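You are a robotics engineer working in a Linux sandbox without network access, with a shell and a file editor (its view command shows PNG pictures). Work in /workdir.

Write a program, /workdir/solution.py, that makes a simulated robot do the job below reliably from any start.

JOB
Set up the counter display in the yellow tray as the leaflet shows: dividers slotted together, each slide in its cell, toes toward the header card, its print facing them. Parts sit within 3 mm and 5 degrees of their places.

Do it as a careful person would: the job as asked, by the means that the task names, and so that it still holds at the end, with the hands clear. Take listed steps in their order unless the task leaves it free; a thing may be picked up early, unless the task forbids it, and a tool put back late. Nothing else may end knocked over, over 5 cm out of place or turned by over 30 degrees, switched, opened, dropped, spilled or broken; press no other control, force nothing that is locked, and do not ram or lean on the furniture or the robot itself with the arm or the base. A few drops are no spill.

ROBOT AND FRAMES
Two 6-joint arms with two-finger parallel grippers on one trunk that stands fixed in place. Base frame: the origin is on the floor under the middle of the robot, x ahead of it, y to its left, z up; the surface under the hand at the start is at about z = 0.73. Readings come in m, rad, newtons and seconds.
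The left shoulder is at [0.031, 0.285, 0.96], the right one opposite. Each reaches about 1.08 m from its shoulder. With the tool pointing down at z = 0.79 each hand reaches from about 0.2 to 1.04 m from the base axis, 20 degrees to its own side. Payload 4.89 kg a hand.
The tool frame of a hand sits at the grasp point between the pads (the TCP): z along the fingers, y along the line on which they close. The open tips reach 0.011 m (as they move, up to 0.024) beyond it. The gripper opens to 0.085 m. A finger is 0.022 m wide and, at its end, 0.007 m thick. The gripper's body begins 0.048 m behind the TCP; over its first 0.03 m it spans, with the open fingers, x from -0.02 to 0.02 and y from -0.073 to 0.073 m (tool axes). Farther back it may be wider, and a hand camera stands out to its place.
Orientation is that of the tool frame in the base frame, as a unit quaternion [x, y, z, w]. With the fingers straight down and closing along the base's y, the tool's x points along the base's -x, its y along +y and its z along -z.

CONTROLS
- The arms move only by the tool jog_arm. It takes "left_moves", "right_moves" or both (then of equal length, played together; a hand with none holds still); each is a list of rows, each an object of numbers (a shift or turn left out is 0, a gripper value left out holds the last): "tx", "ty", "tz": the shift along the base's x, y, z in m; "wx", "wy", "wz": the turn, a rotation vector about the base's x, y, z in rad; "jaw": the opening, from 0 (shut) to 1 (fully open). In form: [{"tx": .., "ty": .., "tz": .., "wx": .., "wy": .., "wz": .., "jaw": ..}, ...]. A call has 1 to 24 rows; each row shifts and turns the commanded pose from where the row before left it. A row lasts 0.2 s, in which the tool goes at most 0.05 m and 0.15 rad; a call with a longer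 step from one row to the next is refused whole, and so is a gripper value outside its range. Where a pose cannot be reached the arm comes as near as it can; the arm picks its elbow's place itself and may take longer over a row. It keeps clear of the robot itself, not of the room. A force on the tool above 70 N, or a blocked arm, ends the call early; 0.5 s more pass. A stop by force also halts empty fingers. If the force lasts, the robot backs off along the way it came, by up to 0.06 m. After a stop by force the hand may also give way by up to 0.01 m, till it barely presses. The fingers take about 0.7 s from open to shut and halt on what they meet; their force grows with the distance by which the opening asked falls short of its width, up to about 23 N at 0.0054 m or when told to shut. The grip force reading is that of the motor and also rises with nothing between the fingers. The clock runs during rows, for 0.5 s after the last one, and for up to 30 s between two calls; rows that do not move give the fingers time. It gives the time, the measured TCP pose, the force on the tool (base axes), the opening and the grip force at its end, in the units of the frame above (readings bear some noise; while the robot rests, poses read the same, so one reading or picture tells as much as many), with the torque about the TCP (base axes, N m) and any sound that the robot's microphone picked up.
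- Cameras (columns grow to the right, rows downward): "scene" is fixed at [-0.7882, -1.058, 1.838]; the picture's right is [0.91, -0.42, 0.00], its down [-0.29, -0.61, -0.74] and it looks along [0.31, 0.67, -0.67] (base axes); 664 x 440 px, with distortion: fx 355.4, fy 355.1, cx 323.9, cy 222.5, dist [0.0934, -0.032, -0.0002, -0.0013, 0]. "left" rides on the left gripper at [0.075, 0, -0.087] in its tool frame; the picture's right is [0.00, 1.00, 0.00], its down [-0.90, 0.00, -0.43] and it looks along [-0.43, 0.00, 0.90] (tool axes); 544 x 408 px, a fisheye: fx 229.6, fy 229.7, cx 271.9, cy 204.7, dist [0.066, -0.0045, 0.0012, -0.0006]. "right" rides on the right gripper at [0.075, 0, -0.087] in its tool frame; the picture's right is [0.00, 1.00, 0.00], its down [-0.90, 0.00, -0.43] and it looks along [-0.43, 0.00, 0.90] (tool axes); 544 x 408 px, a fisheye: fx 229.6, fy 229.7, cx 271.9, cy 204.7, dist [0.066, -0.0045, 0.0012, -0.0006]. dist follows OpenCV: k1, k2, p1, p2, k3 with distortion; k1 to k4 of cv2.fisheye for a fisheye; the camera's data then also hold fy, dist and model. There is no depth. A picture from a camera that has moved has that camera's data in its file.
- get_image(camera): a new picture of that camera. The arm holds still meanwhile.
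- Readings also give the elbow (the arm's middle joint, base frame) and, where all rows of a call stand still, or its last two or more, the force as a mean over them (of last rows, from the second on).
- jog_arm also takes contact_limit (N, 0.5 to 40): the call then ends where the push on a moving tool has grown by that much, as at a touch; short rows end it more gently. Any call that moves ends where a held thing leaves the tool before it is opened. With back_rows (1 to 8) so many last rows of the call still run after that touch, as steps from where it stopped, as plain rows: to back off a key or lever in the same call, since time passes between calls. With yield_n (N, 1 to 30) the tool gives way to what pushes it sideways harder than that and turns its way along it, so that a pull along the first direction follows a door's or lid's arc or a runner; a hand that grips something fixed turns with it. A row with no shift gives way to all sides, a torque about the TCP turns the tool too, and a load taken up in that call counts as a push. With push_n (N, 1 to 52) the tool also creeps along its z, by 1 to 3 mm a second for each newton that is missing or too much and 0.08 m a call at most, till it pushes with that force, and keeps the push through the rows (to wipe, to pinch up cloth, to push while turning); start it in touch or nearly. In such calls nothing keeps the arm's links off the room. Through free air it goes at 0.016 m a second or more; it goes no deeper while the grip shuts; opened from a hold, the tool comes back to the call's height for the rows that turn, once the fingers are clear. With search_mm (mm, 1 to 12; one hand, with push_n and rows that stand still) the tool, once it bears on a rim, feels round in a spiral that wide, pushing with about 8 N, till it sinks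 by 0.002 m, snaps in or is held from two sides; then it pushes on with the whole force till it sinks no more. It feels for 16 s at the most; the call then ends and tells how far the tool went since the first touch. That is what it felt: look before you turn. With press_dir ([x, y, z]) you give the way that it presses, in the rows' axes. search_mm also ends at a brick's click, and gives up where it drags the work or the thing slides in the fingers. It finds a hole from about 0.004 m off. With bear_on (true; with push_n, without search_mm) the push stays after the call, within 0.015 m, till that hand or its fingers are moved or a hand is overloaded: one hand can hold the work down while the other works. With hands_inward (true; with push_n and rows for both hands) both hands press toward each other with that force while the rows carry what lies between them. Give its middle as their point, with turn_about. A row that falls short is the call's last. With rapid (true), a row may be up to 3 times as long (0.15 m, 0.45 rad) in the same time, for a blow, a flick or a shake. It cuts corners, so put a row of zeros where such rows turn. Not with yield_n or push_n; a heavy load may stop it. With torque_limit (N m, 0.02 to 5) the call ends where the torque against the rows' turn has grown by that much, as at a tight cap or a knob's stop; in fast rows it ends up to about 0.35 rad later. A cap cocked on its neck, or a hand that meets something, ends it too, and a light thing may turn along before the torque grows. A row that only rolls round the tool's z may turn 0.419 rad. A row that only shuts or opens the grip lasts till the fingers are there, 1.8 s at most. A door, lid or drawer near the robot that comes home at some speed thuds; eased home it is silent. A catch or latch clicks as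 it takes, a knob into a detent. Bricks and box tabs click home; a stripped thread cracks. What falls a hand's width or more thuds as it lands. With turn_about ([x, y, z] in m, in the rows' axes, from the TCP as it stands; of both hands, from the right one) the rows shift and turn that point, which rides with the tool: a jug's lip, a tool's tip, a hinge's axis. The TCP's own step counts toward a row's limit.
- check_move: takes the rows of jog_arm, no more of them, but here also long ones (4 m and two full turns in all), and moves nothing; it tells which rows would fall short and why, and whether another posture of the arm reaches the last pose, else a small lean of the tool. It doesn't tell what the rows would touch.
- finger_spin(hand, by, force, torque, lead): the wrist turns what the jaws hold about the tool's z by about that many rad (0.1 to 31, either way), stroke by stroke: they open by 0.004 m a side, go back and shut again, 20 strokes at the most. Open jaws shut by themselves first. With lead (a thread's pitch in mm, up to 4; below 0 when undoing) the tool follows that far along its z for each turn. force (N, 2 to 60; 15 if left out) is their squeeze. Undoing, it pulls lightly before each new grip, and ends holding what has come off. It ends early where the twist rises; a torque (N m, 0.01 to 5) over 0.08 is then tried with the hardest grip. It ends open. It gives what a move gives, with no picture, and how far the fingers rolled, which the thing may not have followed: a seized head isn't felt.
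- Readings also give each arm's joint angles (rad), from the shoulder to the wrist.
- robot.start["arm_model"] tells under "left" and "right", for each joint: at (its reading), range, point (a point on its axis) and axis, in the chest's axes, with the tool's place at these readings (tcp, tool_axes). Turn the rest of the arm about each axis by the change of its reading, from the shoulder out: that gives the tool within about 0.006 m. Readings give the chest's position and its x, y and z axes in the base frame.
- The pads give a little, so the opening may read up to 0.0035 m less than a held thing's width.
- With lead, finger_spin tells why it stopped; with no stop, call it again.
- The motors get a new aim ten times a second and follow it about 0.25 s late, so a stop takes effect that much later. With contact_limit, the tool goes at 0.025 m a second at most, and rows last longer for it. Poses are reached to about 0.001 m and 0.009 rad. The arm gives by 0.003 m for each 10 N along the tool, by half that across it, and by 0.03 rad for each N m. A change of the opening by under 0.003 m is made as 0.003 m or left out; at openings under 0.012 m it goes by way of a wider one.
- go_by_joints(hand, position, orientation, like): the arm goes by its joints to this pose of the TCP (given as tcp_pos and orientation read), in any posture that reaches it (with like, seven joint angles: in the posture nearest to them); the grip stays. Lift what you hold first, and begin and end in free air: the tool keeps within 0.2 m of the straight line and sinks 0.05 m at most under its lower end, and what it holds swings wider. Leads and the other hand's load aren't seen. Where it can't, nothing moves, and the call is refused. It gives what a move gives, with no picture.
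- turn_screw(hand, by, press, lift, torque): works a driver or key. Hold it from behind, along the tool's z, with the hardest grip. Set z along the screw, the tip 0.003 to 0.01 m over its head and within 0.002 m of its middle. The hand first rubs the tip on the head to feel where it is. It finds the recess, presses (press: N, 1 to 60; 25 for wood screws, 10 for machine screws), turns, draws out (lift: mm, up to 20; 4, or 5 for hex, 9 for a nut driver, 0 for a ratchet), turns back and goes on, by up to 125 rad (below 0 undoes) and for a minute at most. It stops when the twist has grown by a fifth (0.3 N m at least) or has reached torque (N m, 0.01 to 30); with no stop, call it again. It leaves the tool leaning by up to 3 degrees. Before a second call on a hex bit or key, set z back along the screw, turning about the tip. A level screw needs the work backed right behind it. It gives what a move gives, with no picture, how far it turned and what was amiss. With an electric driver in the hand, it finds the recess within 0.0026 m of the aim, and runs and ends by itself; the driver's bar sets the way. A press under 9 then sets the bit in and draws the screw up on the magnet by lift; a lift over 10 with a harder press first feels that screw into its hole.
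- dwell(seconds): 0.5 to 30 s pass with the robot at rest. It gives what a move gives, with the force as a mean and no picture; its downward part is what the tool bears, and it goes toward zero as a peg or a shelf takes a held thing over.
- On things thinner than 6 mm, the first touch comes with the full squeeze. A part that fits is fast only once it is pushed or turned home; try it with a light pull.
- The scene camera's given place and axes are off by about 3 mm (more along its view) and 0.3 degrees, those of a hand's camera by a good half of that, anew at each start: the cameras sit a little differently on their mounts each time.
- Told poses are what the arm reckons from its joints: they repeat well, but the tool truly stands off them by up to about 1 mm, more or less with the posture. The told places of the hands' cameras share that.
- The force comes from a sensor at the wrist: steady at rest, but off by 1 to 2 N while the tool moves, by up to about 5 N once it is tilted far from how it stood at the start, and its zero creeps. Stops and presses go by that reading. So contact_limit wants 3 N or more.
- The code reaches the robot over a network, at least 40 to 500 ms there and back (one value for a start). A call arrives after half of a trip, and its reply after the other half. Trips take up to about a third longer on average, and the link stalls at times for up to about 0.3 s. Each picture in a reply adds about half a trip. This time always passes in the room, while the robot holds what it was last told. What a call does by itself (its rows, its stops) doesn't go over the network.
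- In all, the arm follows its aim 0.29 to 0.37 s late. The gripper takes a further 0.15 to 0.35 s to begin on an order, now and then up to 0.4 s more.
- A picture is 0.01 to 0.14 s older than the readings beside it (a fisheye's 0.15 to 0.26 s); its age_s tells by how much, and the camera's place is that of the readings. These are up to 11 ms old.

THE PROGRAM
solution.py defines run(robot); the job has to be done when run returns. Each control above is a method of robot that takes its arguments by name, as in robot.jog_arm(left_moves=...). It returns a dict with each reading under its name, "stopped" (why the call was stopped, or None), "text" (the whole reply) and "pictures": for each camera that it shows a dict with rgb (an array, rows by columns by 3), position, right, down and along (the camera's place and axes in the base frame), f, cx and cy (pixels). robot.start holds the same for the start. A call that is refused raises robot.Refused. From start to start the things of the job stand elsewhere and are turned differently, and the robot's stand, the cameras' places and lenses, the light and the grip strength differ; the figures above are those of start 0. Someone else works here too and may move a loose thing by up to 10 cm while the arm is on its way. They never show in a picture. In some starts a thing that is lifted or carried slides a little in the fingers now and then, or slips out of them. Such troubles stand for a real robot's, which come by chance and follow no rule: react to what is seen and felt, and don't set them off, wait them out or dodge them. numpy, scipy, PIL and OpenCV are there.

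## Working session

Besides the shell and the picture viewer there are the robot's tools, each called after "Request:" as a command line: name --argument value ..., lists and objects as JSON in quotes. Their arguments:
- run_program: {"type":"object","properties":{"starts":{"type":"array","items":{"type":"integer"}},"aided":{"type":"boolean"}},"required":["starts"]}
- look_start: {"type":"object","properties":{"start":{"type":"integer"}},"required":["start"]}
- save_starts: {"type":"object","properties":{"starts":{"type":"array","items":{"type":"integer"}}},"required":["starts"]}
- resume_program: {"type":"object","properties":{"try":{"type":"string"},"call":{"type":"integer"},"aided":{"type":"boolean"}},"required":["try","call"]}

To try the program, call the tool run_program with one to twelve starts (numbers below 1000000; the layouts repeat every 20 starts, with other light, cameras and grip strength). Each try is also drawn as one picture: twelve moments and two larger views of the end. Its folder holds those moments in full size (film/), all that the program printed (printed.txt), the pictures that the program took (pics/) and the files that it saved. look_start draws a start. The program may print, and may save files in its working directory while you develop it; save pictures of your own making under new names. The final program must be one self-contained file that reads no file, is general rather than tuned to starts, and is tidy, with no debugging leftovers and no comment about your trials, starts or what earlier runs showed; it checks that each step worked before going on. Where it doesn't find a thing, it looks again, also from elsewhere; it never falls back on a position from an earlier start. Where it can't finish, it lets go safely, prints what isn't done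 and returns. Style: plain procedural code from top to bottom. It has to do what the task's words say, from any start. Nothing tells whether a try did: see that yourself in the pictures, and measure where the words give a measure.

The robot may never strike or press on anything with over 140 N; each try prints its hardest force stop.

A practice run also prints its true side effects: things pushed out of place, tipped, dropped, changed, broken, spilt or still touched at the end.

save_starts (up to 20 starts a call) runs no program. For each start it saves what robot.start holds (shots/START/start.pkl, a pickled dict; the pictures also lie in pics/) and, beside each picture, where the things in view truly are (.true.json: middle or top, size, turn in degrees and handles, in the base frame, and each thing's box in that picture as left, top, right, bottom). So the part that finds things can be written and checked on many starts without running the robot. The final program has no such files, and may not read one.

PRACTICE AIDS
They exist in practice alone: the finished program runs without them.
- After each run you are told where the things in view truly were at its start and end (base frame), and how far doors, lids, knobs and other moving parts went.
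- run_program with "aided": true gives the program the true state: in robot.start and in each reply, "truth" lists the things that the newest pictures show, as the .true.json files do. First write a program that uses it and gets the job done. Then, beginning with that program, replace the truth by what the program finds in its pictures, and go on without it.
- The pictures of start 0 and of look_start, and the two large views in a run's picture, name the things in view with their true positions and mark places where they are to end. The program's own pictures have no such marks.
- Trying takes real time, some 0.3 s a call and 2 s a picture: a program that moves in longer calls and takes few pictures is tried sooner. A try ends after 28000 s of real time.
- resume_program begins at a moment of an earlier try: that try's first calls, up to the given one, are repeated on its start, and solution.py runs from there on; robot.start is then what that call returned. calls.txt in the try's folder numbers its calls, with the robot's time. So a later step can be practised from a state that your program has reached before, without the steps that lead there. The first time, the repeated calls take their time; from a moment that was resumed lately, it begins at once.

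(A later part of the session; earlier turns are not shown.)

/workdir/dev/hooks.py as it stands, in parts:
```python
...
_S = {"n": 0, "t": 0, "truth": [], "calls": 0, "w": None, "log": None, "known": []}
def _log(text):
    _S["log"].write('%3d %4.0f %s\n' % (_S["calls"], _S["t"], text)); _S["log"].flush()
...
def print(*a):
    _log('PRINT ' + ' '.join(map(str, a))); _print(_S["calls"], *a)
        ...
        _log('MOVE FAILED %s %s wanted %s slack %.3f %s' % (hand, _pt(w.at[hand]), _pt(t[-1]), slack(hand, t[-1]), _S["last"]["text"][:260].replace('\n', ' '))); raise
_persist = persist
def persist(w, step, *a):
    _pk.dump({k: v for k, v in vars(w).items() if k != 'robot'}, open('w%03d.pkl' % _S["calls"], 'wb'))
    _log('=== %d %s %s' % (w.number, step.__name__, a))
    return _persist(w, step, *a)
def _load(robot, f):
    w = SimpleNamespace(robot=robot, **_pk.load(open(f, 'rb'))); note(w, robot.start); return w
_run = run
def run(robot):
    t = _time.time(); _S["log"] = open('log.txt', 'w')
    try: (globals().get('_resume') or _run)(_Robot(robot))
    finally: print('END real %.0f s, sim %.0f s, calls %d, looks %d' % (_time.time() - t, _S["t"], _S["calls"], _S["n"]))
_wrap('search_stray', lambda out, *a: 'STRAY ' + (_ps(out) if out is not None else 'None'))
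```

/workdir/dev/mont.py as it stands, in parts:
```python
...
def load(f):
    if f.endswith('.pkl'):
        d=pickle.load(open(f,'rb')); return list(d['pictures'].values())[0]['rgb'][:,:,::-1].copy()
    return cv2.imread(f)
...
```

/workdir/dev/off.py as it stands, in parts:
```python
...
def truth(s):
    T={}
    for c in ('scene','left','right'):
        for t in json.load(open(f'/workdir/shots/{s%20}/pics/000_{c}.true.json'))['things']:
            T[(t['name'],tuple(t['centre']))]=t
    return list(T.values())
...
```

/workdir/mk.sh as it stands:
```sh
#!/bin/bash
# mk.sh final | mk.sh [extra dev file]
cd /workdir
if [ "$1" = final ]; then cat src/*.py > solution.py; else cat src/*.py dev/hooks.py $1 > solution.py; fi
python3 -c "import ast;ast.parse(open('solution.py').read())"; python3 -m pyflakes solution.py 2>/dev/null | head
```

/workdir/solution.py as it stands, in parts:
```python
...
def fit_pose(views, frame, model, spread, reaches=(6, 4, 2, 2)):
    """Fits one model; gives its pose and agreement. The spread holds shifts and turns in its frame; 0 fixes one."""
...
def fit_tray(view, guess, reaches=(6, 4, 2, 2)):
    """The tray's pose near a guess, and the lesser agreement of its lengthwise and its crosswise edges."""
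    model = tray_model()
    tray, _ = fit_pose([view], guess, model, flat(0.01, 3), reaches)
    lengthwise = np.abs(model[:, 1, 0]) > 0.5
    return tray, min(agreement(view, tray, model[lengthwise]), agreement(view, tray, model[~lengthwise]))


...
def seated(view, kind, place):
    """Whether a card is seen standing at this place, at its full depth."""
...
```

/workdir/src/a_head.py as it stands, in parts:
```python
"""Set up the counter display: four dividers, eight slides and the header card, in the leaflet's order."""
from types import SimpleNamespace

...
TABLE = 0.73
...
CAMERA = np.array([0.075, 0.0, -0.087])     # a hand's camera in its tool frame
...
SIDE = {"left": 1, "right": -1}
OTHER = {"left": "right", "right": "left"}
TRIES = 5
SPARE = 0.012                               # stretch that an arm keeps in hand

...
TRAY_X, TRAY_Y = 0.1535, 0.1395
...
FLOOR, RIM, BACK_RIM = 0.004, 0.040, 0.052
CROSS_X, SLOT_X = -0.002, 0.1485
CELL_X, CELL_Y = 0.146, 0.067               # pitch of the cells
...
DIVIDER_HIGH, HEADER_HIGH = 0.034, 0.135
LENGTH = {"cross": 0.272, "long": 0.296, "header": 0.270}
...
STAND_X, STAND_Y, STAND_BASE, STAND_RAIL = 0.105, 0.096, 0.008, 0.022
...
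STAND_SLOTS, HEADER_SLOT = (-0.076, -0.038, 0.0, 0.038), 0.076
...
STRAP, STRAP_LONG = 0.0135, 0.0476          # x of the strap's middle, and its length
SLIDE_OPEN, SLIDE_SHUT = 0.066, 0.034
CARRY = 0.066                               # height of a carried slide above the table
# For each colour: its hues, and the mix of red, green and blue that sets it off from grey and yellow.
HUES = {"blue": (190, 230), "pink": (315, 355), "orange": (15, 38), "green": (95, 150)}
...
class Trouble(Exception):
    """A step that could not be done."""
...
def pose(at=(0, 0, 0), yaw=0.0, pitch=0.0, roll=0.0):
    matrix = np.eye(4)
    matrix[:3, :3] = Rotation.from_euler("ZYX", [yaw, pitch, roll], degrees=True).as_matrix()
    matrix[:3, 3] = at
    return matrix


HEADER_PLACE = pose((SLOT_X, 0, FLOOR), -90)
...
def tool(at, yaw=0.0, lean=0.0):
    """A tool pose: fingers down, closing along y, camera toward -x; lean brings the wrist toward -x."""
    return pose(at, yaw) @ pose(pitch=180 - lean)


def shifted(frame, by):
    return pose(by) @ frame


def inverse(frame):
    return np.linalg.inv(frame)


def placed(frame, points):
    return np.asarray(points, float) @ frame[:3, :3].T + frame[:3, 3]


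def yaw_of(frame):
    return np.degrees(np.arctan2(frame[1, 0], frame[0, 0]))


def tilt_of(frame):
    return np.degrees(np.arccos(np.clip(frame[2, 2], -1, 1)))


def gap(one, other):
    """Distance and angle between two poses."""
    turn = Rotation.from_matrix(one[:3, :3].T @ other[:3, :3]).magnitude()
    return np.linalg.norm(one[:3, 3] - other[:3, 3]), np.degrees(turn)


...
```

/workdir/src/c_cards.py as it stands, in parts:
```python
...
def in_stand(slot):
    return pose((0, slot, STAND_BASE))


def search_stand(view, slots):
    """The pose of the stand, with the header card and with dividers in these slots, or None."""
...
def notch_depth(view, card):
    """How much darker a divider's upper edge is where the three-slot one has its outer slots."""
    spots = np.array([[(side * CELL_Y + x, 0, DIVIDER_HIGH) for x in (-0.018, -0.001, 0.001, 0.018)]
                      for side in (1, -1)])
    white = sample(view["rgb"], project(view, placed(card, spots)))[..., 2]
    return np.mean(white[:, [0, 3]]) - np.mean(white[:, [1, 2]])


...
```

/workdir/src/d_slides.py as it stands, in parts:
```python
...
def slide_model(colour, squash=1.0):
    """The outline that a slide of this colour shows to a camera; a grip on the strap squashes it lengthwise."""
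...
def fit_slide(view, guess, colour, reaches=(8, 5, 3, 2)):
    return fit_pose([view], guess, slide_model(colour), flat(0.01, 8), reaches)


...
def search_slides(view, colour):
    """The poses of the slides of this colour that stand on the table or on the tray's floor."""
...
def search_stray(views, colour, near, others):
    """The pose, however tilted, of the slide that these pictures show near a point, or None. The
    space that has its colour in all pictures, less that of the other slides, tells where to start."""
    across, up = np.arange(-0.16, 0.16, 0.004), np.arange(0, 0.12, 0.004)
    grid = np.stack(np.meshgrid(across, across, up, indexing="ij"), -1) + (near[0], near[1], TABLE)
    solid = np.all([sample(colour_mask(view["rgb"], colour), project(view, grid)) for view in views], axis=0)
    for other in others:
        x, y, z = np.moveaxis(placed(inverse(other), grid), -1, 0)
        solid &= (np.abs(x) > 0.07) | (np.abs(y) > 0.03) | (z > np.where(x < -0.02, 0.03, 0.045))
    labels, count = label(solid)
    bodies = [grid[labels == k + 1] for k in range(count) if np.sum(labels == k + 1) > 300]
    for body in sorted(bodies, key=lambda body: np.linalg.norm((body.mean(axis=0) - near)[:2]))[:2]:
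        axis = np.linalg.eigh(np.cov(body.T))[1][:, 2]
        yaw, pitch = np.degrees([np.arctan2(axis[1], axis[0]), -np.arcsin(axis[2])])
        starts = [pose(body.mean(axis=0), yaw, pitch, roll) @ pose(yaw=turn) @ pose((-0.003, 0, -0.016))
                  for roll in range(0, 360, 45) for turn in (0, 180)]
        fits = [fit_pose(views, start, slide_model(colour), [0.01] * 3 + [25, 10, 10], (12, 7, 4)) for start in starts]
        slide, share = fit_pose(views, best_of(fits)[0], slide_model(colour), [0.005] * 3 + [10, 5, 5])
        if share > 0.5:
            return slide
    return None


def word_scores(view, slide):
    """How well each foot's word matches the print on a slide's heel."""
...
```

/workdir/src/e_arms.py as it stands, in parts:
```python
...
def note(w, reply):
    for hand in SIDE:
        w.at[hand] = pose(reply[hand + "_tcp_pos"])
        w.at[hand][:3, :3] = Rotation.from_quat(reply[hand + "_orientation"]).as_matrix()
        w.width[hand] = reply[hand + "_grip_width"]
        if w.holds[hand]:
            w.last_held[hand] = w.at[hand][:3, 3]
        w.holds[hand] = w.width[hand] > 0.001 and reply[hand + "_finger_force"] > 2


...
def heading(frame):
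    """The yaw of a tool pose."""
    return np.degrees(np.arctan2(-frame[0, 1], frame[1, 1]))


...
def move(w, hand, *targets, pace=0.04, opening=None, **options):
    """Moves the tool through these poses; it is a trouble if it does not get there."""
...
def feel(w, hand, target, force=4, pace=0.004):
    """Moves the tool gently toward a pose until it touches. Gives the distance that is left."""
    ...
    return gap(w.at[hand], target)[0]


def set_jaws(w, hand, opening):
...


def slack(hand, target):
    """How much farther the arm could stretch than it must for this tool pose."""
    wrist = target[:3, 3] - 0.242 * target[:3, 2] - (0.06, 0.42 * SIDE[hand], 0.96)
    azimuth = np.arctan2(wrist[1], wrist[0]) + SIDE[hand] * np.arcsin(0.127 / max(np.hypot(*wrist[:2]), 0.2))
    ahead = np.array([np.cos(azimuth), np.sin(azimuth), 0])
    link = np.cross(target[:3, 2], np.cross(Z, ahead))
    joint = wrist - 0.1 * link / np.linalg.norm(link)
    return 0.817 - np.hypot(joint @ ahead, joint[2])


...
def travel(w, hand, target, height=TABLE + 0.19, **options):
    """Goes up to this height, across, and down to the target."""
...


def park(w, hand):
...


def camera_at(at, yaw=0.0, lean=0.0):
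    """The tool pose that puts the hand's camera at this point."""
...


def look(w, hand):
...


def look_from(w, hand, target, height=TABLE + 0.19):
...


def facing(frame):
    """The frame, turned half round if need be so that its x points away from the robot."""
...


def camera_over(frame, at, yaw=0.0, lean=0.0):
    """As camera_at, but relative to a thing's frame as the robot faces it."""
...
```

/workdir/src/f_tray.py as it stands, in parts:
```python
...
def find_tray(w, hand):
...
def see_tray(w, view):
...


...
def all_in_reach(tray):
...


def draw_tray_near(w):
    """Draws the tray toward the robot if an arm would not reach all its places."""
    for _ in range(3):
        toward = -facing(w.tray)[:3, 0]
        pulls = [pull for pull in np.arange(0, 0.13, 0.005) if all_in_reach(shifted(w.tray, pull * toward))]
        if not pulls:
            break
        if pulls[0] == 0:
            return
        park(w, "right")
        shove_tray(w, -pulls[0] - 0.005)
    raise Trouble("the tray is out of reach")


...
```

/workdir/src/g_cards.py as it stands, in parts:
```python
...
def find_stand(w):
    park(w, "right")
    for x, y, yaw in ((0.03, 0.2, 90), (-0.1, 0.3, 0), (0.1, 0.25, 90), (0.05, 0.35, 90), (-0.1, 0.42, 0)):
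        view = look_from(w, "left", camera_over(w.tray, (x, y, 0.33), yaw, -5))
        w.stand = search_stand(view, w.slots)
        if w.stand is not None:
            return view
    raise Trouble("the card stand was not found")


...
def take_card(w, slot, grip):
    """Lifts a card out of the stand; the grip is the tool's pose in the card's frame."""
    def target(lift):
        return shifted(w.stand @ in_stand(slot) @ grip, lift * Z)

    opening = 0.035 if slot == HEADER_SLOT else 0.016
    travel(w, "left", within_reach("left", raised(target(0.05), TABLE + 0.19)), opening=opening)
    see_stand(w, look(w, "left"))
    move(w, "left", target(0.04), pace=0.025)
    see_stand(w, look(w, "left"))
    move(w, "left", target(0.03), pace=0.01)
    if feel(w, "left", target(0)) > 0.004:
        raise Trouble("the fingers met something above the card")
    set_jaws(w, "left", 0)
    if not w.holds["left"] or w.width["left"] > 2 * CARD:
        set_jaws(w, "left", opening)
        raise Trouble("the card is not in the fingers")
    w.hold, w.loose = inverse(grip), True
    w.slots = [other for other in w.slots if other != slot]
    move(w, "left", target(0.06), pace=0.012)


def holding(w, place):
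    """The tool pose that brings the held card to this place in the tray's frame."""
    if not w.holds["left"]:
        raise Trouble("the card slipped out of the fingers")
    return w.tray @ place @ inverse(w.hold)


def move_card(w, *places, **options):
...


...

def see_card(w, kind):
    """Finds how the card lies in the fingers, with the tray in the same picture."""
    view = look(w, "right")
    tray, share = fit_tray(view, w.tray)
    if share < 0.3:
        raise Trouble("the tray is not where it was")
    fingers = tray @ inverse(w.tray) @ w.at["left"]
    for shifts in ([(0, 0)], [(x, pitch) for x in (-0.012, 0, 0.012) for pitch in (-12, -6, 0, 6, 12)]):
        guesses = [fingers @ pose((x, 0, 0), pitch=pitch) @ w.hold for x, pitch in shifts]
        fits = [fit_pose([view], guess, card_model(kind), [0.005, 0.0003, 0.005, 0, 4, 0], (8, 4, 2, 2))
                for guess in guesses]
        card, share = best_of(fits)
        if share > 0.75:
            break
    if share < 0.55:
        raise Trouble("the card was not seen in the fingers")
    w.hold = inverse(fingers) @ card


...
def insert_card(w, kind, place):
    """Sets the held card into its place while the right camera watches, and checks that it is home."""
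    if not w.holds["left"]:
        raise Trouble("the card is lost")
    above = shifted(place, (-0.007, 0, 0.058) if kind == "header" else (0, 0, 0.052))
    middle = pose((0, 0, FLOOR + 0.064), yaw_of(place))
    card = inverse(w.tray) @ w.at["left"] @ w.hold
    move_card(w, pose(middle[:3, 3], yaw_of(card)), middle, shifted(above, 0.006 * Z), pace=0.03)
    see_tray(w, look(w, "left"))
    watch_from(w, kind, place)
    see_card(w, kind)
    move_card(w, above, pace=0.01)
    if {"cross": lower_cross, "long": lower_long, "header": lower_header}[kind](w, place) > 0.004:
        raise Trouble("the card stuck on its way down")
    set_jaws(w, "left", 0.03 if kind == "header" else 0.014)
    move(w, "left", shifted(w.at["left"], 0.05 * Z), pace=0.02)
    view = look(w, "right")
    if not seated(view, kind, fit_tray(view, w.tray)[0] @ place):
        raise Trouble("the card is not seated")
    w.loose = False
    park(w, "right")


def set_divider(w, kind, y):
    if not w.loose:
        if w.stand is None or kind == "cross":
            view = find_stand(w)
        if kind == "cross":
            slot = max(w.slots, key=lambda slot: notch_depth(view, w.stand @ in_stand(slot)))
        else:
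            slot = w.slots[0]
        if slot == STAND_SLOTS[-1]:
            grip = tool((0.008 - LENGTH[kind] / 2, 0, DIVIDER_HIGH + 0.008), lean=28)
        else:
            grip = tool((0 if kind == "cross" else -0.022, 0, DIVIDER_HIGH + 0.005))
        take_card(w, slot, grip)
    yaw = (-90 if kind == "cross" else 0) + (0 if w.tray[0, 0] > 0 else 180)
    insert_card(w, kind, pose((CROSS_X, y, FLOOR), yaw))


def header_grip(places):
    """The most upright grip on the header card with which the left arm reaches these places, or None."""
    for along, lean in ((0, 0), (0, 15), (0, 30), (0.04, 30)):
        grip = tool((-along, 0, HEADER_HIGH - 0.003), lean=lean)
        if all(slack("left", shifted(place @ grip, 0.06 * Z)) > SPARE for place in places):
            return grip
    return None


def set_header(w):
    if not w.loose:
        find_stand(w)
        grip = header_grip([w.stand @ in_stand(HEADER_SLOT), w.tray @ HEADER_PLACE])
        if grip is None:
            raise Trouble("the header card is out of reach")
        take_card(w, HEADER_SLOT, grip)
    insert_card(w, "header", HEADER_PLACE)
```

```bash
cd /workdir && cat > src/h_slides.py <<'E'


# ---------------------------------------------------------------- setting the slides

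def cell_of(colour, foot):
    row, column = {"blue": (1, 1), "pink": (1, -1), "orange": (-1, 1), "green": (-1, -1)}[colour]
    return pose((CROSS_X + row * CELL_X / 2, (column + SIDE[foot] / 2) * CELL_Y, FLOOR))


def strap_grip(yaw, lean):
    """The tool's pose in a slide's frame for a grip on the strap, fore and aft, with the tips above the sole."""
    high = 0.019 + 0.011 * abs(np.sin(np.radians(lean))) + 0.014 * np.cos(np.radians(lean))
    return tool((STRAP, 0, high), yaw, lean) @ pose(-0.008 * Z)


def can_reach(hand, target):
    """Whether a hand can work at this pose and above it, with its body and its camera higher than the tray."""
    return (abs(heading(target)) < 135 and tilt_of(target) > 133 and placed(target, CAMERA)[2] > TABLE + 0.085
            and all(slack(hand, shifted(target, lift * Z)) > SPARE for lift in (0, CARRY)))


def slide_grip(places):
    """A grip with which the right arm reaches a slide at all these places, or None."""
    side = -90 if places[-1][0, 0] > 0 else 90
    for yaw, lean in ((side, -25), (side, -12), (side, 0), (-side, 0), (-side, 15), (side, 15)):
        if all(can_reach("right", place @ strap_grip(yaw, lean)) for place in places):
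            return strap_grip(yaw, lean)
    return None


def nearly_at(hand, place, grip):
    """The pose closest to its place, rolled if need be, to which a hand can bring a slide; or None."""
    for roll in sorted(range(-35, 36, 5), key=abs):
        slide = place @ pose((0, 0, 0.016 + 0.02 * abs(np.sin(np.radians(roll)))), roll=roll) @ pose(-0.016 * Z)
        if can_reach(hand, slide @ grip):
            return slide
    return None


def look_down_on(w, slide, grip):
    """A picture from straight above a slide, with the hand turned as for this grip."""
    return look_from(w, "right", camera_at(slide[:3, 3] + 0.19 * Z, heading(slide @ grip), -25), TABLE + 0.1)


def find_slide(w, colour):
    """A slide of this colour that has not been set yet."""
    done = [w.tray @ cell_of(*slide) for slide in w.done]
    for x, y, yaw in ((0.02, -0.54, -90), (0.05, -0.2, 90), (-0.05, -0.7, -90), (0.0, -0.3, -90), (0.0, 0.1, -90)):
        view = look_from(w, "right", camera_over(w.tray, (x - w.shoved, y, 0.31), yaw, -15))
        for slide in search_slides(view, colour):
            if all(gap(slide, cell)[0] > 0.03 for cell in done):
                return slide
    raise Trouble(f"no {colour} slide was found")


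def read_slide(w, colour, slide, grip):
    """The exact pose of a slide, and its foot."""
    view = look_down_on(w, slide, grip)
    slide, share = fit_slide(view, slide, colour)
    if share < 0.7:
        raise Trouble(f"the {colour} slide is not where it was")
    scores = word_scores(view, slide)
    foot = max(scores, key=scores.get)
    if scores[foot] < max(0.4, scores[OTHER[foot]] + 0.08):
        raise Trouble(f"the word on the {colour} slide could not be read")
    if (colour, foot) in w.done:
        raise Trouble(f"both {colour} slides read as {foot} ones")
    return slide, foot


def draw_slide_near(w, slide):
    """Takes a slide that is out of reach by the sides of its heel, and draws it toward the arm."""
    grip = tool((-0.04, 0, 0.01), 0 if slide[0, 0] > 0 else 180, 35) @ pose(-0.021 * Z)
    travel(w, "right", shifted(slide @ grip, 0.05 * Z), opening=0.054)
    if feel(w, "right", slide @ grip) > 0.005:
        raise Trouble("the fingers met something beside the slide")
    set_jaws(w, "right", 0.033)
    feel(w, "right", shifted(w.at["right"], -0.045 * facing(slide)[:3, 0]), 10)
    let_go(w, "right", 0.054)


def take_slide(w, hand, slide, grip):
    w.hand, w.grip, w.spot = hand, grip, slide[:3, 3]
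    move(w, hand, shifted(slide @ grip, 0.032 * Z), pace=0.02, opening=SLIDE_OPEN)
    if feel(w, hand, slide @ grip) > 0.009:
        raise Trouble("the fingers met something above the slide")
    set_jaws(w, hand, SLIDE_SHUT)
    if not w.holds[hand] or w.width[hand] > STRAP_LONG:
        set_jaws(w, hand, SLIDE_OPEN)
        raise Trouble("the slide is not in the fingers")


def take_from_table(w, colour):
    cells = [w.tray @ cell_of(colour, foot) for foot in SIDE]
    for _ in range(4):
        slide = find_slide(w, colour)
        grip = slide_grip([slide, *cells])
        if grip is not None:
            slide, foot = read_slide(w, colour, slide, grip)
            w.slide = colour, foot
            return take_slide(w, "right", slide, grip)
        draw_slide_near(w, slide)
    raise Trouble(f"the {colour} slide is out of reach")


def find_stray(w, colour):
    """The pose of a slide that has left the fingers, from pictures all round the place; or None."""
    others = [w.tray @ cell_of(*slide) for slide in w.done if slide[0] == colour]
    for yaws, out in (((-100, 0, 100), 0.1), ((120, 40, -60), 0.13)):
        posts = [pose((*w.spot[:2], TABLE), yaw) @ camera_at((-out, 0, 0.25), lean=10) for yaw in yaws]
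        slide = search_stray([look_from(w, "right", post) for post in posts], colour, w.spot, others)
        if slide is not None:
            return slide
    return None


def take_stray(w, slide):
    """Takes a slide, however it lies, with the hand and the grip that bring it best into its cell."""
    choices = []
    for hand, yaw, lean in product(SIDE, (-90, 90), range(-95, 96, 5)):
        grip = strap_grip(yaw, lean)
        laid = nearly_at(hand, w.tray @ cell_of(*w.slide), grip)
        if laid is not None and can_reach(hand, slide @ grip):
            cost = (180 - tilt_of(slide @ grip)) ** 2 + 0.5 * lean ** 2 + 3 * tilt_of(laid) ** 2
            choices.append((cost + 400 * (hand == "left"), hand, yaw, lean))
    if not choices:
        raise Trouble("the slide lies so that it cannot be taken")
    _, hand, yaw, lean = min(choices)
    park(w, OTHER[hand])
    travel(w, hand, shifted(slide @ strap_grip(yaw, lean), 0.04 * Z), opening=SLIDE_OPEN)
    take_slide(w, hand, slide, strap_grip(yaw, lean))


def see_slide(w):
    """Finds how the slide lies in the fingers."""
    view = look(w, w.hand)
    see_tray(w, view)
    model = slide_model(w.slide[0], (w.width[w.hand] + 0.003) / STRAP_LONG)
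    for spread in ([0.0001, 0.003, 0.0005, 1, 0.3, 0.5], [0.001, 0.008, 0.005, 12, 2, 4]):
        slide, share = fit_pose([view], w.at[w.hand] @ inverse(w.grip), model, spread, (8, 5, 3, 2))
        if share > 0.6:
            break
    if share > 0.45:
        w.grip = inverse(slide) @ w.at[w.hand]


def laying(w, lift):
    """The tool pose that holds the slide so high above its place."""
    if not w.holds[w.hand]:
        raise Trouble("the slide slipped out of the fingers")
    slide = nearly_at(w.hand, w.tray @ cell_of(*w.slide), w.grip)
    if slide is None:
        raise Trouble("the slide's cell is out of reach")
    return shifted(slide @ w.grip, lift * Z)


def carry_slide(w):
    above = laying(w, CARRY)
    travel(w, w.hand, above, max(above[2, 3], w.at[w.hand][2, 3] + 0.05), pace=0.03)
    see_slide(w)
    move(w, w.hand, laying(w, 0.042), pace=0.01)


def lay_slide(w):
    """Corrects the held slide just above its cell's floor, and lets go of it."""
    def upright(at):
        slide = at @ inverse(w.grip)
        return pose(slide[:3, 3], yaw_of(slide))

    if feel(w, w.hand, laying(w, 0.003), 3) > 0.008:
        raise Trouble("the slide did not enter its cell")
    see_slide(w)
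    for _ in range(3):
        target = upright(laying(w, 0.001)) @ inverse(upright(w.at[w.hand])) @ w.at[w.hand]
        feel(w, w.hand, target, 3, 0.002)
        if np.linalg.norm((target - w.at[w.hand])[:2, 3]) < 0.0007:
            break
    let_go(w, w.hand, SLIDE_OPEN - 0.004)


def settle_slide(w):
    """Measures the slide in its cell, and shifts it until it lies true."""
    park(w, "left")
    colour, cell = w.slide[0], cell_of(*w.slide)
    for tries_left in (2, 1, 0):
        grip = slide_grip([w.tray @ cell])
        if grip is None:
            raise Trouble("the tray is out of reach")
        view = look_down_on(w, w.tray @ cell, grip)
        see_tray(w, view)
        slide, share = fit_slide(view, w.tray @ cell, colour)
        distance, angle = gap(slide, w.tray @ cell)
        if share < 0.7 or distance > 0.012:
            raise Trouble(f"the {colour} slide is not lying in its cell")
        if distance < (0.0018 if tries_left else 0.0025) and angle < (3 if tries_left else 4):
            w.done.append(w.slide)
            w.slide = None
            return
        if tries_left:
            take_slide(w, "right", slide, grip)
            lay_slide(w)
    raise Trouble(f"the {colour} slide does not stay in its place")


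def set_slide(w, colour):
    park(w, "left")
    stray = find_stray(w, colour) if w.slide else None
    if stray is None or (tilt_of(stray) < 10 and stray[2, 3] < TABLE + 0.008 and gap(stray, w.tray)[0] > TRAY_X):
        take_from_table(w, colour)
    elif np.any(np.greater(gap(stray, w.tray @ cell_of(*w.slide)), (0.01, 10))):
        take_stray(w, stray)
    if w.holds[w.hand]:
        carry_slide(w)
        lay_slide(w)
    settle_slide(w)


def check_slides(w):
    """Looks at all slides together, and closely at any that seems to have been shifted."""
    if w.slide:
        set_slide(w, w.slide[0])
    view = look_from(w, "right", camera_over(w.tray, (0, -0.06, 0.27), -90, -25))
    see_tray(w, view)
    places = {slide: w.tray @ cell_of(*slide) for slide in w.done}
    for slide, place in places.items():
        seen, share = fit_slide(view, place, slide[0], (4, 2, 2))
        if share < 0.4 or np.any(np.greater(gap(seen, place), (0.002, 3))):
            w.done.remove(slide)
            w.slide, w.spot = slide, place[:3, 3]
            settle_slide(w)
E
cat > src/i_run.py <<'E'


# ---------------------------------------------------------------- the job

def check_display(w):
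    """Looks at the whole display once more."""
    park(w, "right")
    view = look_from(w, "left", camera_over(w.tray, (0, 0, 0.33), 0, -20))
    see_tray(w, view)
    for colour, foot in w.done:
        slide, share = fit_slide(view, w.tray @ cell_of(colour, foot), colour, (3, 2, 2))
        if share < 0.4 or gap(slide, w.tray @ cell_of(colour, foot))[0] > 0.004:
            raise Trouble(f"the {colour} {foot} slide is not seen in its place")


def set_down(w, hand):
    """Lowers what a hand holds until it rests on something, and lets go."""
    feel(w, hand, shifted(w.at[hand], (TABLE + 0.025 - w.at[hand][2, 3]) * Z), 3)
    let_go(w, hand, w.width[hand] + 0.026)


def start_afresh(w):
    """Draws both hands back and finds the tray again."""
    if w.slide and w.holds[w.hand]:
        set_down(w, w.hand)
    for hand in ("right", "left"):
        park(w, hand)
    hand = "right" if w.holds["left"] else "left"
    w.stand = None
    find_tray(w, hand)
    park(w, hand)


def persist(w, step, *arguments):
    for tries_left in reversed(range(TRIES)):
        try:
            if tries_left < TRIES - 1:
                start_afresh(w)
            return step(w, *arguments)
        except (Trouble, w.robot.Refused) as trouble:
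            if not tries_left:
                raise
            print(f"Trying again: {trouble}.")


def clear_hands(w):
    """Leaves anything that is still held on the tray, and draws the hands back."""
    for hand in sorted(("right", "left"), key=w.holds.get):
        try:
            if w.holds[hand]:
                travel(w, hand, shifted(w.at[hand], w.tray[:3, 3] + 0.22 * Z - w.at[hand][:3, 3]))
                set_down(w, hand)
            park(w, hand)
        except (Trouble, w.robot.Refused) as trouble:
            print(f"The {hand} hand is not clear: {trouble}.")


def run(robot):
    w = SimpleNamespace(
        robot=robot, at={}, width={}, holds=dict.fromkeys(SIDE, False),     # the newest readings
        mount={hand: np.zeros(6) for hand in SIDE},                         # errors of the cameras' mounts
        tray=None, shoved=0.0, stand=None, slots=list(STAND_SLOTS),         # slots that still hold a divider
        card=None,                                                          # the card in work, in the tool's frame
        slide=None, hand="right", grip=None,                                # the slide in work, and how it is held
        spot=None, done=[])                                                 # where either was last; the slides set
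    note(w, robot.start)
    steps = [(f"calibrating the {hand} camera", calibrate, hand) for hand in ("right", "left")]
    steps += [("bringing the tray within reach", draw_tray_near), ("the cross divider", set_divider, "cross", 0)]
    steps += [("a long divider", set_divider, "long", y) for y in (-CELL_Y, 0, CELL_Y)]
    steps += [("keeping the tray within reach", draw_tray_near)]
    steps += [(f"a slide ({colour})", set_slide, colour) for colour in HUES for _ in SIDE]
    steps += [("checking the slides", check_slides), ("the header card", set_header),
              ("putting the tray back", put_tray_back), ("the last check", check_display)]
    for number, (_, *step) in enumerate(steps):
        try:
            persist(w, *step)
        except (Trouble, robot.Refused) as trouble:
            print(f"Stopped: {trouble}. Not done: {', '.join(name for name, *_ in steps[number:])}.")
            break
    clear_hands(w)
E
python3 - <<'E'
import re
def sub(p,pairs):
    s=open(p).read()
    for a,b in pairs:
        assert a in s,(p,a); s=s.replace(a,b)
    open(p,'w').write(s)
sub('src/a_head.py',[("from types import","from itertools import product\nfrom types import"),("TRIES = 5","TRIES = 8"),("SPARE = 0.012 ","SPARE = 0.010 "),
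 ("CARRY = 0.066                               # height of a carried slide above the table","CARRY = 0.062                               # height of a carried slide above its place")])
sub('src/e_arms.py',[("w.last_held[hand] = w.at[hand][:3, 3]","w.spot = w.at[hand][:3, 3]"),
("def slack(hand, target):",'''def let_go(w, hand, opening, lift=0.04):
    set_jaws(w, hand, opening)
    move(w, hand, shifted(w.at[hand], lift * Z), pace=0.02)


def slack(hand, target):''')])
sub('src/d_slides.py',[('''    for body in sorted(bodies''','''    found = []
    for body in sorted(bodies'''),('''        if share > 0.5:
            return slide
    return None
''','''        found += [slide] * (share > 0.5)
    return max(found, key=lambda slide: placed(slide, 0.016 * Z)[2], default=None)
'''.replace("found += [slide] * (share > 0.5)","if share > 0.5:\n            found.append(slide)")),
('''    """The pose, however tilted, of the slide that these pictures show near a point, or None. The
    space that has its colour in all pictures, less that of the other slides, tells where to start."""''',
'''    """The pose, however tilted, of the highest slide that these pictures show near a point, or None.
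    The space that has its colour in all pictures, less that of the other slides, tells where to start."""''')])
sub('src/f_tray.py',[("if all_in_reach(shifted(w.tray, pull * toward))]","if all_in_reach(shifted(w.tray, (pull - 0.006) * toward))]"),
("        pulls = [pull for pull in np.arange(0, 0.13, 0.005) if","        pulls = [pull for pull in np.arange(0, 0.13, 0.003)\n                 if"),("-pulls[0] - 0.005","-pulls[0] - 0.006")])
sub('src/g_cards.py',[("w.hold, w.loose = inverse(grip), True","w.card = inverse(grip)"),("w.hold =","w.card ="),("@ w.hold","@ w.card"),("inverse(w.hold)","inverse(w.card)"),
("    w.loose = False\n","    w.card = None\n"),("if not w.loose:","if w.card is None:"),
('''    """Finds how the card lies in the fingers, with the tray in the same picture."""''','''    """Finds how the card lies in the fingers. Gives the tray's pose in the same picture."""'''),
("    w.card = inverse(fingers) @ card\n","    w.card = inverse(fingers) @ card\n    return tray\n"),
("    see_card(w, kind)\n","    tray = see_card(w, kind)\n"),
('''    set_jaws(w, "left", 0.03 if kind == "header" else 0.014)
    move(w, "left", shifted(w.at["left"], 0.05 * Z), pace=0.02)
''','''    let_go(w, "left", 0.03 if kind == "header" else 0.014, 0.05)
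'''),
("seated(view, kind, fit_tray(view, w.tray)[0] @ place)",'seated(view, kind, (tray if kind == "header" else fit_tray(view, tray)[0]) @ place)')])
s=open('dev/hooks.py').read()
a=s.index("_persist = persist"); b=s.index("_run = run")
s=s[:a]+'''_persist = persist
_S["step"] = -1
def persist(w, step, *a):
    _S["step"] += 1
    if "_RESUME" in globals():
        n, f = _RESUME
        if _S["step"] < n: return
        if _S["step"] == n:
            vars(w).update(_pk.load(open(f, 'rb'))); note(w, w.robot.start)
            if "_patch" in globals(): _patch(w)
    _pk.dump({k: v for k, v in vars(w).items() if k != 'robot'}, open('w%03d.pkl' % _S["calls"], 'wb'))
    _log('=== %d %s %s' % (_S["step"], step.__name__, a))
    return _persist(w, step, *a)
'''+s[b:]
open('dev/hooks.py','w').write(s)
E
./mk.sh; grep -n "w.loose\|w.hold\b\|last_held\|origin" solution.py
cat > /tmp/a.py <<'E'
exec(open('/workdir/dev/off.py').read())
for s in range(20):
    T=truth(s); t=T[0]; tray=pose((*t['centre'][:2],TABLE),t['yaw']+90); toward=-facing(tray)[:3,0]
    pulls=[p for p in np.arange(0,0.13,0.003) if all_in_reach(shifted(tray,(p-0.006)*toward))]
    pull=pulls[0]+0.006 if pulls[0] else 0
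    tray2=shifted(tray,pull*toward)
    h=[t for t in T if t['name']=='header card'][0]; hp=pose((*h['centre'][:2],TABLE+STAND_BASE),h['yaw'])
    g=header_grip([hp,tray2@HEADER_PLACE])
    print(s,t['centre'][:2],round(yaw_of(tray)),'pull %.0f'%(pull*1000),'hdr',g is not None and (round(g[0,3],3),round(180-tilt_of(g))), g is not None and [round(slack('left',shifted(p@g,0.06*Z)),3) for p in (hp,tray2@HEADER_PLACE)])
E
python3 /tmp/a.py
```

```text
0 [0.579, 0.034] 2 pull 0 hdr (np.float64(0.0), 0) [np.float64(0.389), np.float64(0.127)]
1 [0.672, 0.055] -1 pull 0 hdr (np.float64(0.0), 0) [np.float64(0.188), np.float64(0.053)]
2 [0.775, -0.012] -1 pull 24 hdr (np.float64(0.0), 30) [np.float64(0.297), np.float64(0.01)]
3 [0.673, -0.068] 1 pull 0 hdr (np.float64(0.0), 15) [np.float64(0.209), np.float64(0.032)]
4 [0.582, 0.162] -3 pull 0 hdr (np.float64(0.0), 0) [np.float64(0.307), np.float64(0.173)]
5 [0.72, 0.154] -177 pull 27 hdr (np.float64(0.0), 0) [np.float64(0.1), np.float64(0.328)]
6 [0.773, 0.041] 5 pull 27 hdr (np.float64(0.0), 15) [np.float64(0.248), np.float64(0.019)]
7 [0.705, 0.001] 8 pull 0 hdr (np.float64(0.0), 0) [np.float64(0.26), np.float64(0.012)]
8 [0.74, -0.013] -2 pull 0 hdr (np.float64(0.0), 30) [np.float64(0.196), np.float64(0.017)]
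9 [0.705, -0.006] -3 pull 0 hdr (np.float64(0.0), 15) [np.float64(0.235), np.float64(0.023)]
10 [0.727, 0.135] 1 pull 42 hdr (np.float64(0.0), 0) [np.float64(0.199), np.float64(0.073)]
11 [0.624, -0.012] 1 pull 0 hdr (np.float64(0.0), 0) [np.float64(0.233), np.float64(0.066)]
12 [0.74, 0.089] -2 pull 18 hdr (np.float64(0.0), 0) [np.float64(0.202), np.float64(0.021)]
13 [0.833, 0.092] 179 pull 93 hdr (np.float64(0.0), 0) [np.float64(0.137), np.float64(0.267)]
14 [0.687, 0.132] 2 pull 0 hdr (np.float64(0.0), 0) [np.float64(0.264), np.float64(0.072)]
15 [0.669, -0.058] 4 pull 0 hdr (np.float64(0.0), 15) [np.float64(0.269), np.float64(0.047)]
16 [0.758, 0.082] -2 pull 33 hdr (np.float64(0.0), 0) [np.float64(0.243), np.float64(0.016)]
17 [0.84, 0.006] 1 pull 78 hdr (np.float64(0.0), 30) [np.float64(0.285), np.float64(0.011)]
18 [0.691, 0.041] 4 pull 0 hdr (np.float64(0.0), 0) [np.float64(0.233), np.float64(0.036)]
19 [0.781, 0.083] 1 pull 57 hdr (np.float64(0.0), 0) [np.float64(0.108), np.float64(0.02)]
```

```bash
cd /workdir && python3 - <<'E'
def sub(p,pairs):
    s=open(p).read()
    for a,b in pairs:
        assert a in s,(p,a); s=s.replace(a,b)
    open(p,'w').write(s)
s=open('src/g_cards.py').read()
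a=s.index("def set_divider(w, kind, y):")
s=s[:a]+'''def set_divider(w, kind, y):
    if w.card is None:
        view = find_stand(w)
        slot = w.slots[0]
        if kind == "cross":
            slot = max(w.slots, key=lambda slot: notch_depth(view, w.stand @ in_stand(slot)))
        if slot == STAND_SLOTS[-1]:
            grip = tool((0.008 - LENGTH[kind] / 2, 0, DIVIDER_HIGH + 0.008), lean=28)
        else:
            grip = tool((0 if kind == "cross" else -0.022, 0, DIVIDER_HIGH + 0.005))
        take_card(w, slot, grip)
    yaw = (-90 if kind == "cross" else 0) + (0 if w.tray[0, 0] > 0 else 180)
    insert_card(w, kind, pose((CROSS_X, y, FLOOR), yaw))


def header_grip(places):
    """The most upright grip on the header card with which the left arm reaches these places well, or None."""
    grips = [tool((-along, 0, HEADER_HIGH - 0.003), lean=lean) for along, lean in ((0, 0), (0, 15), (0, 30), (0.04, 30))]
    spare = [min(slack("left", shifted(place @ grip, 0.06 * Z)) for place in places) for grip in grips]
    return grips[np.argmax(np.minimum(spare, 2 * SPARE))] if max(spare) > SPARE else None


def set_header(w):
    if w.card is None:
        find_stand(w)
    place = HEADER_PLACE @ inverse(w.stand) @ facing(w.stand)
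    if w.card is None:
        grip = header_grip([facing(w.stand @ in_stand(HEADER_SLOT)), w.tray @ place])
        if grip is None:
            raise Trouble("the header card is out of reach")
        take_card(w, HEADER_SLOT, grip)
    insert_card(w, "header", place)
'''
open('src/g_cards.py','w').write(s)
sub('src/g_cards.py',[("shifted(w.stand @ in_stand(slot) @ grip, lift * Z)","shifted(facing(w.stand @ in_stand(slot)) @ grip, lift * Z)"),
('''    move(w, "left", target(0.06), pace=0.012)
''','''    past_header = slot != HEADER_SLOT and w.stand[0, 0] < 0
    move(w, "left", target(0.15 if past_header else 0.06), pace=0.012)
'''),
("move_card(w, pose(middle[:3, 3], yaw_of(card)), middle,","move_card(w, pose((0, 0, card[2, 3]), yaw_of(card)), middle,"),
('''        w.stand = search_stand(view, w.slots)
        if w.stand is not None:
            return view
''','''        stand = search_stand(view, w.slots)
        if stand is not None:
            w.stand = stand
            return view
''')])
sub('src/i_run.py',[("    w.stand = None\n","")])
E
./mk.sh
```

```text
(no output)
```

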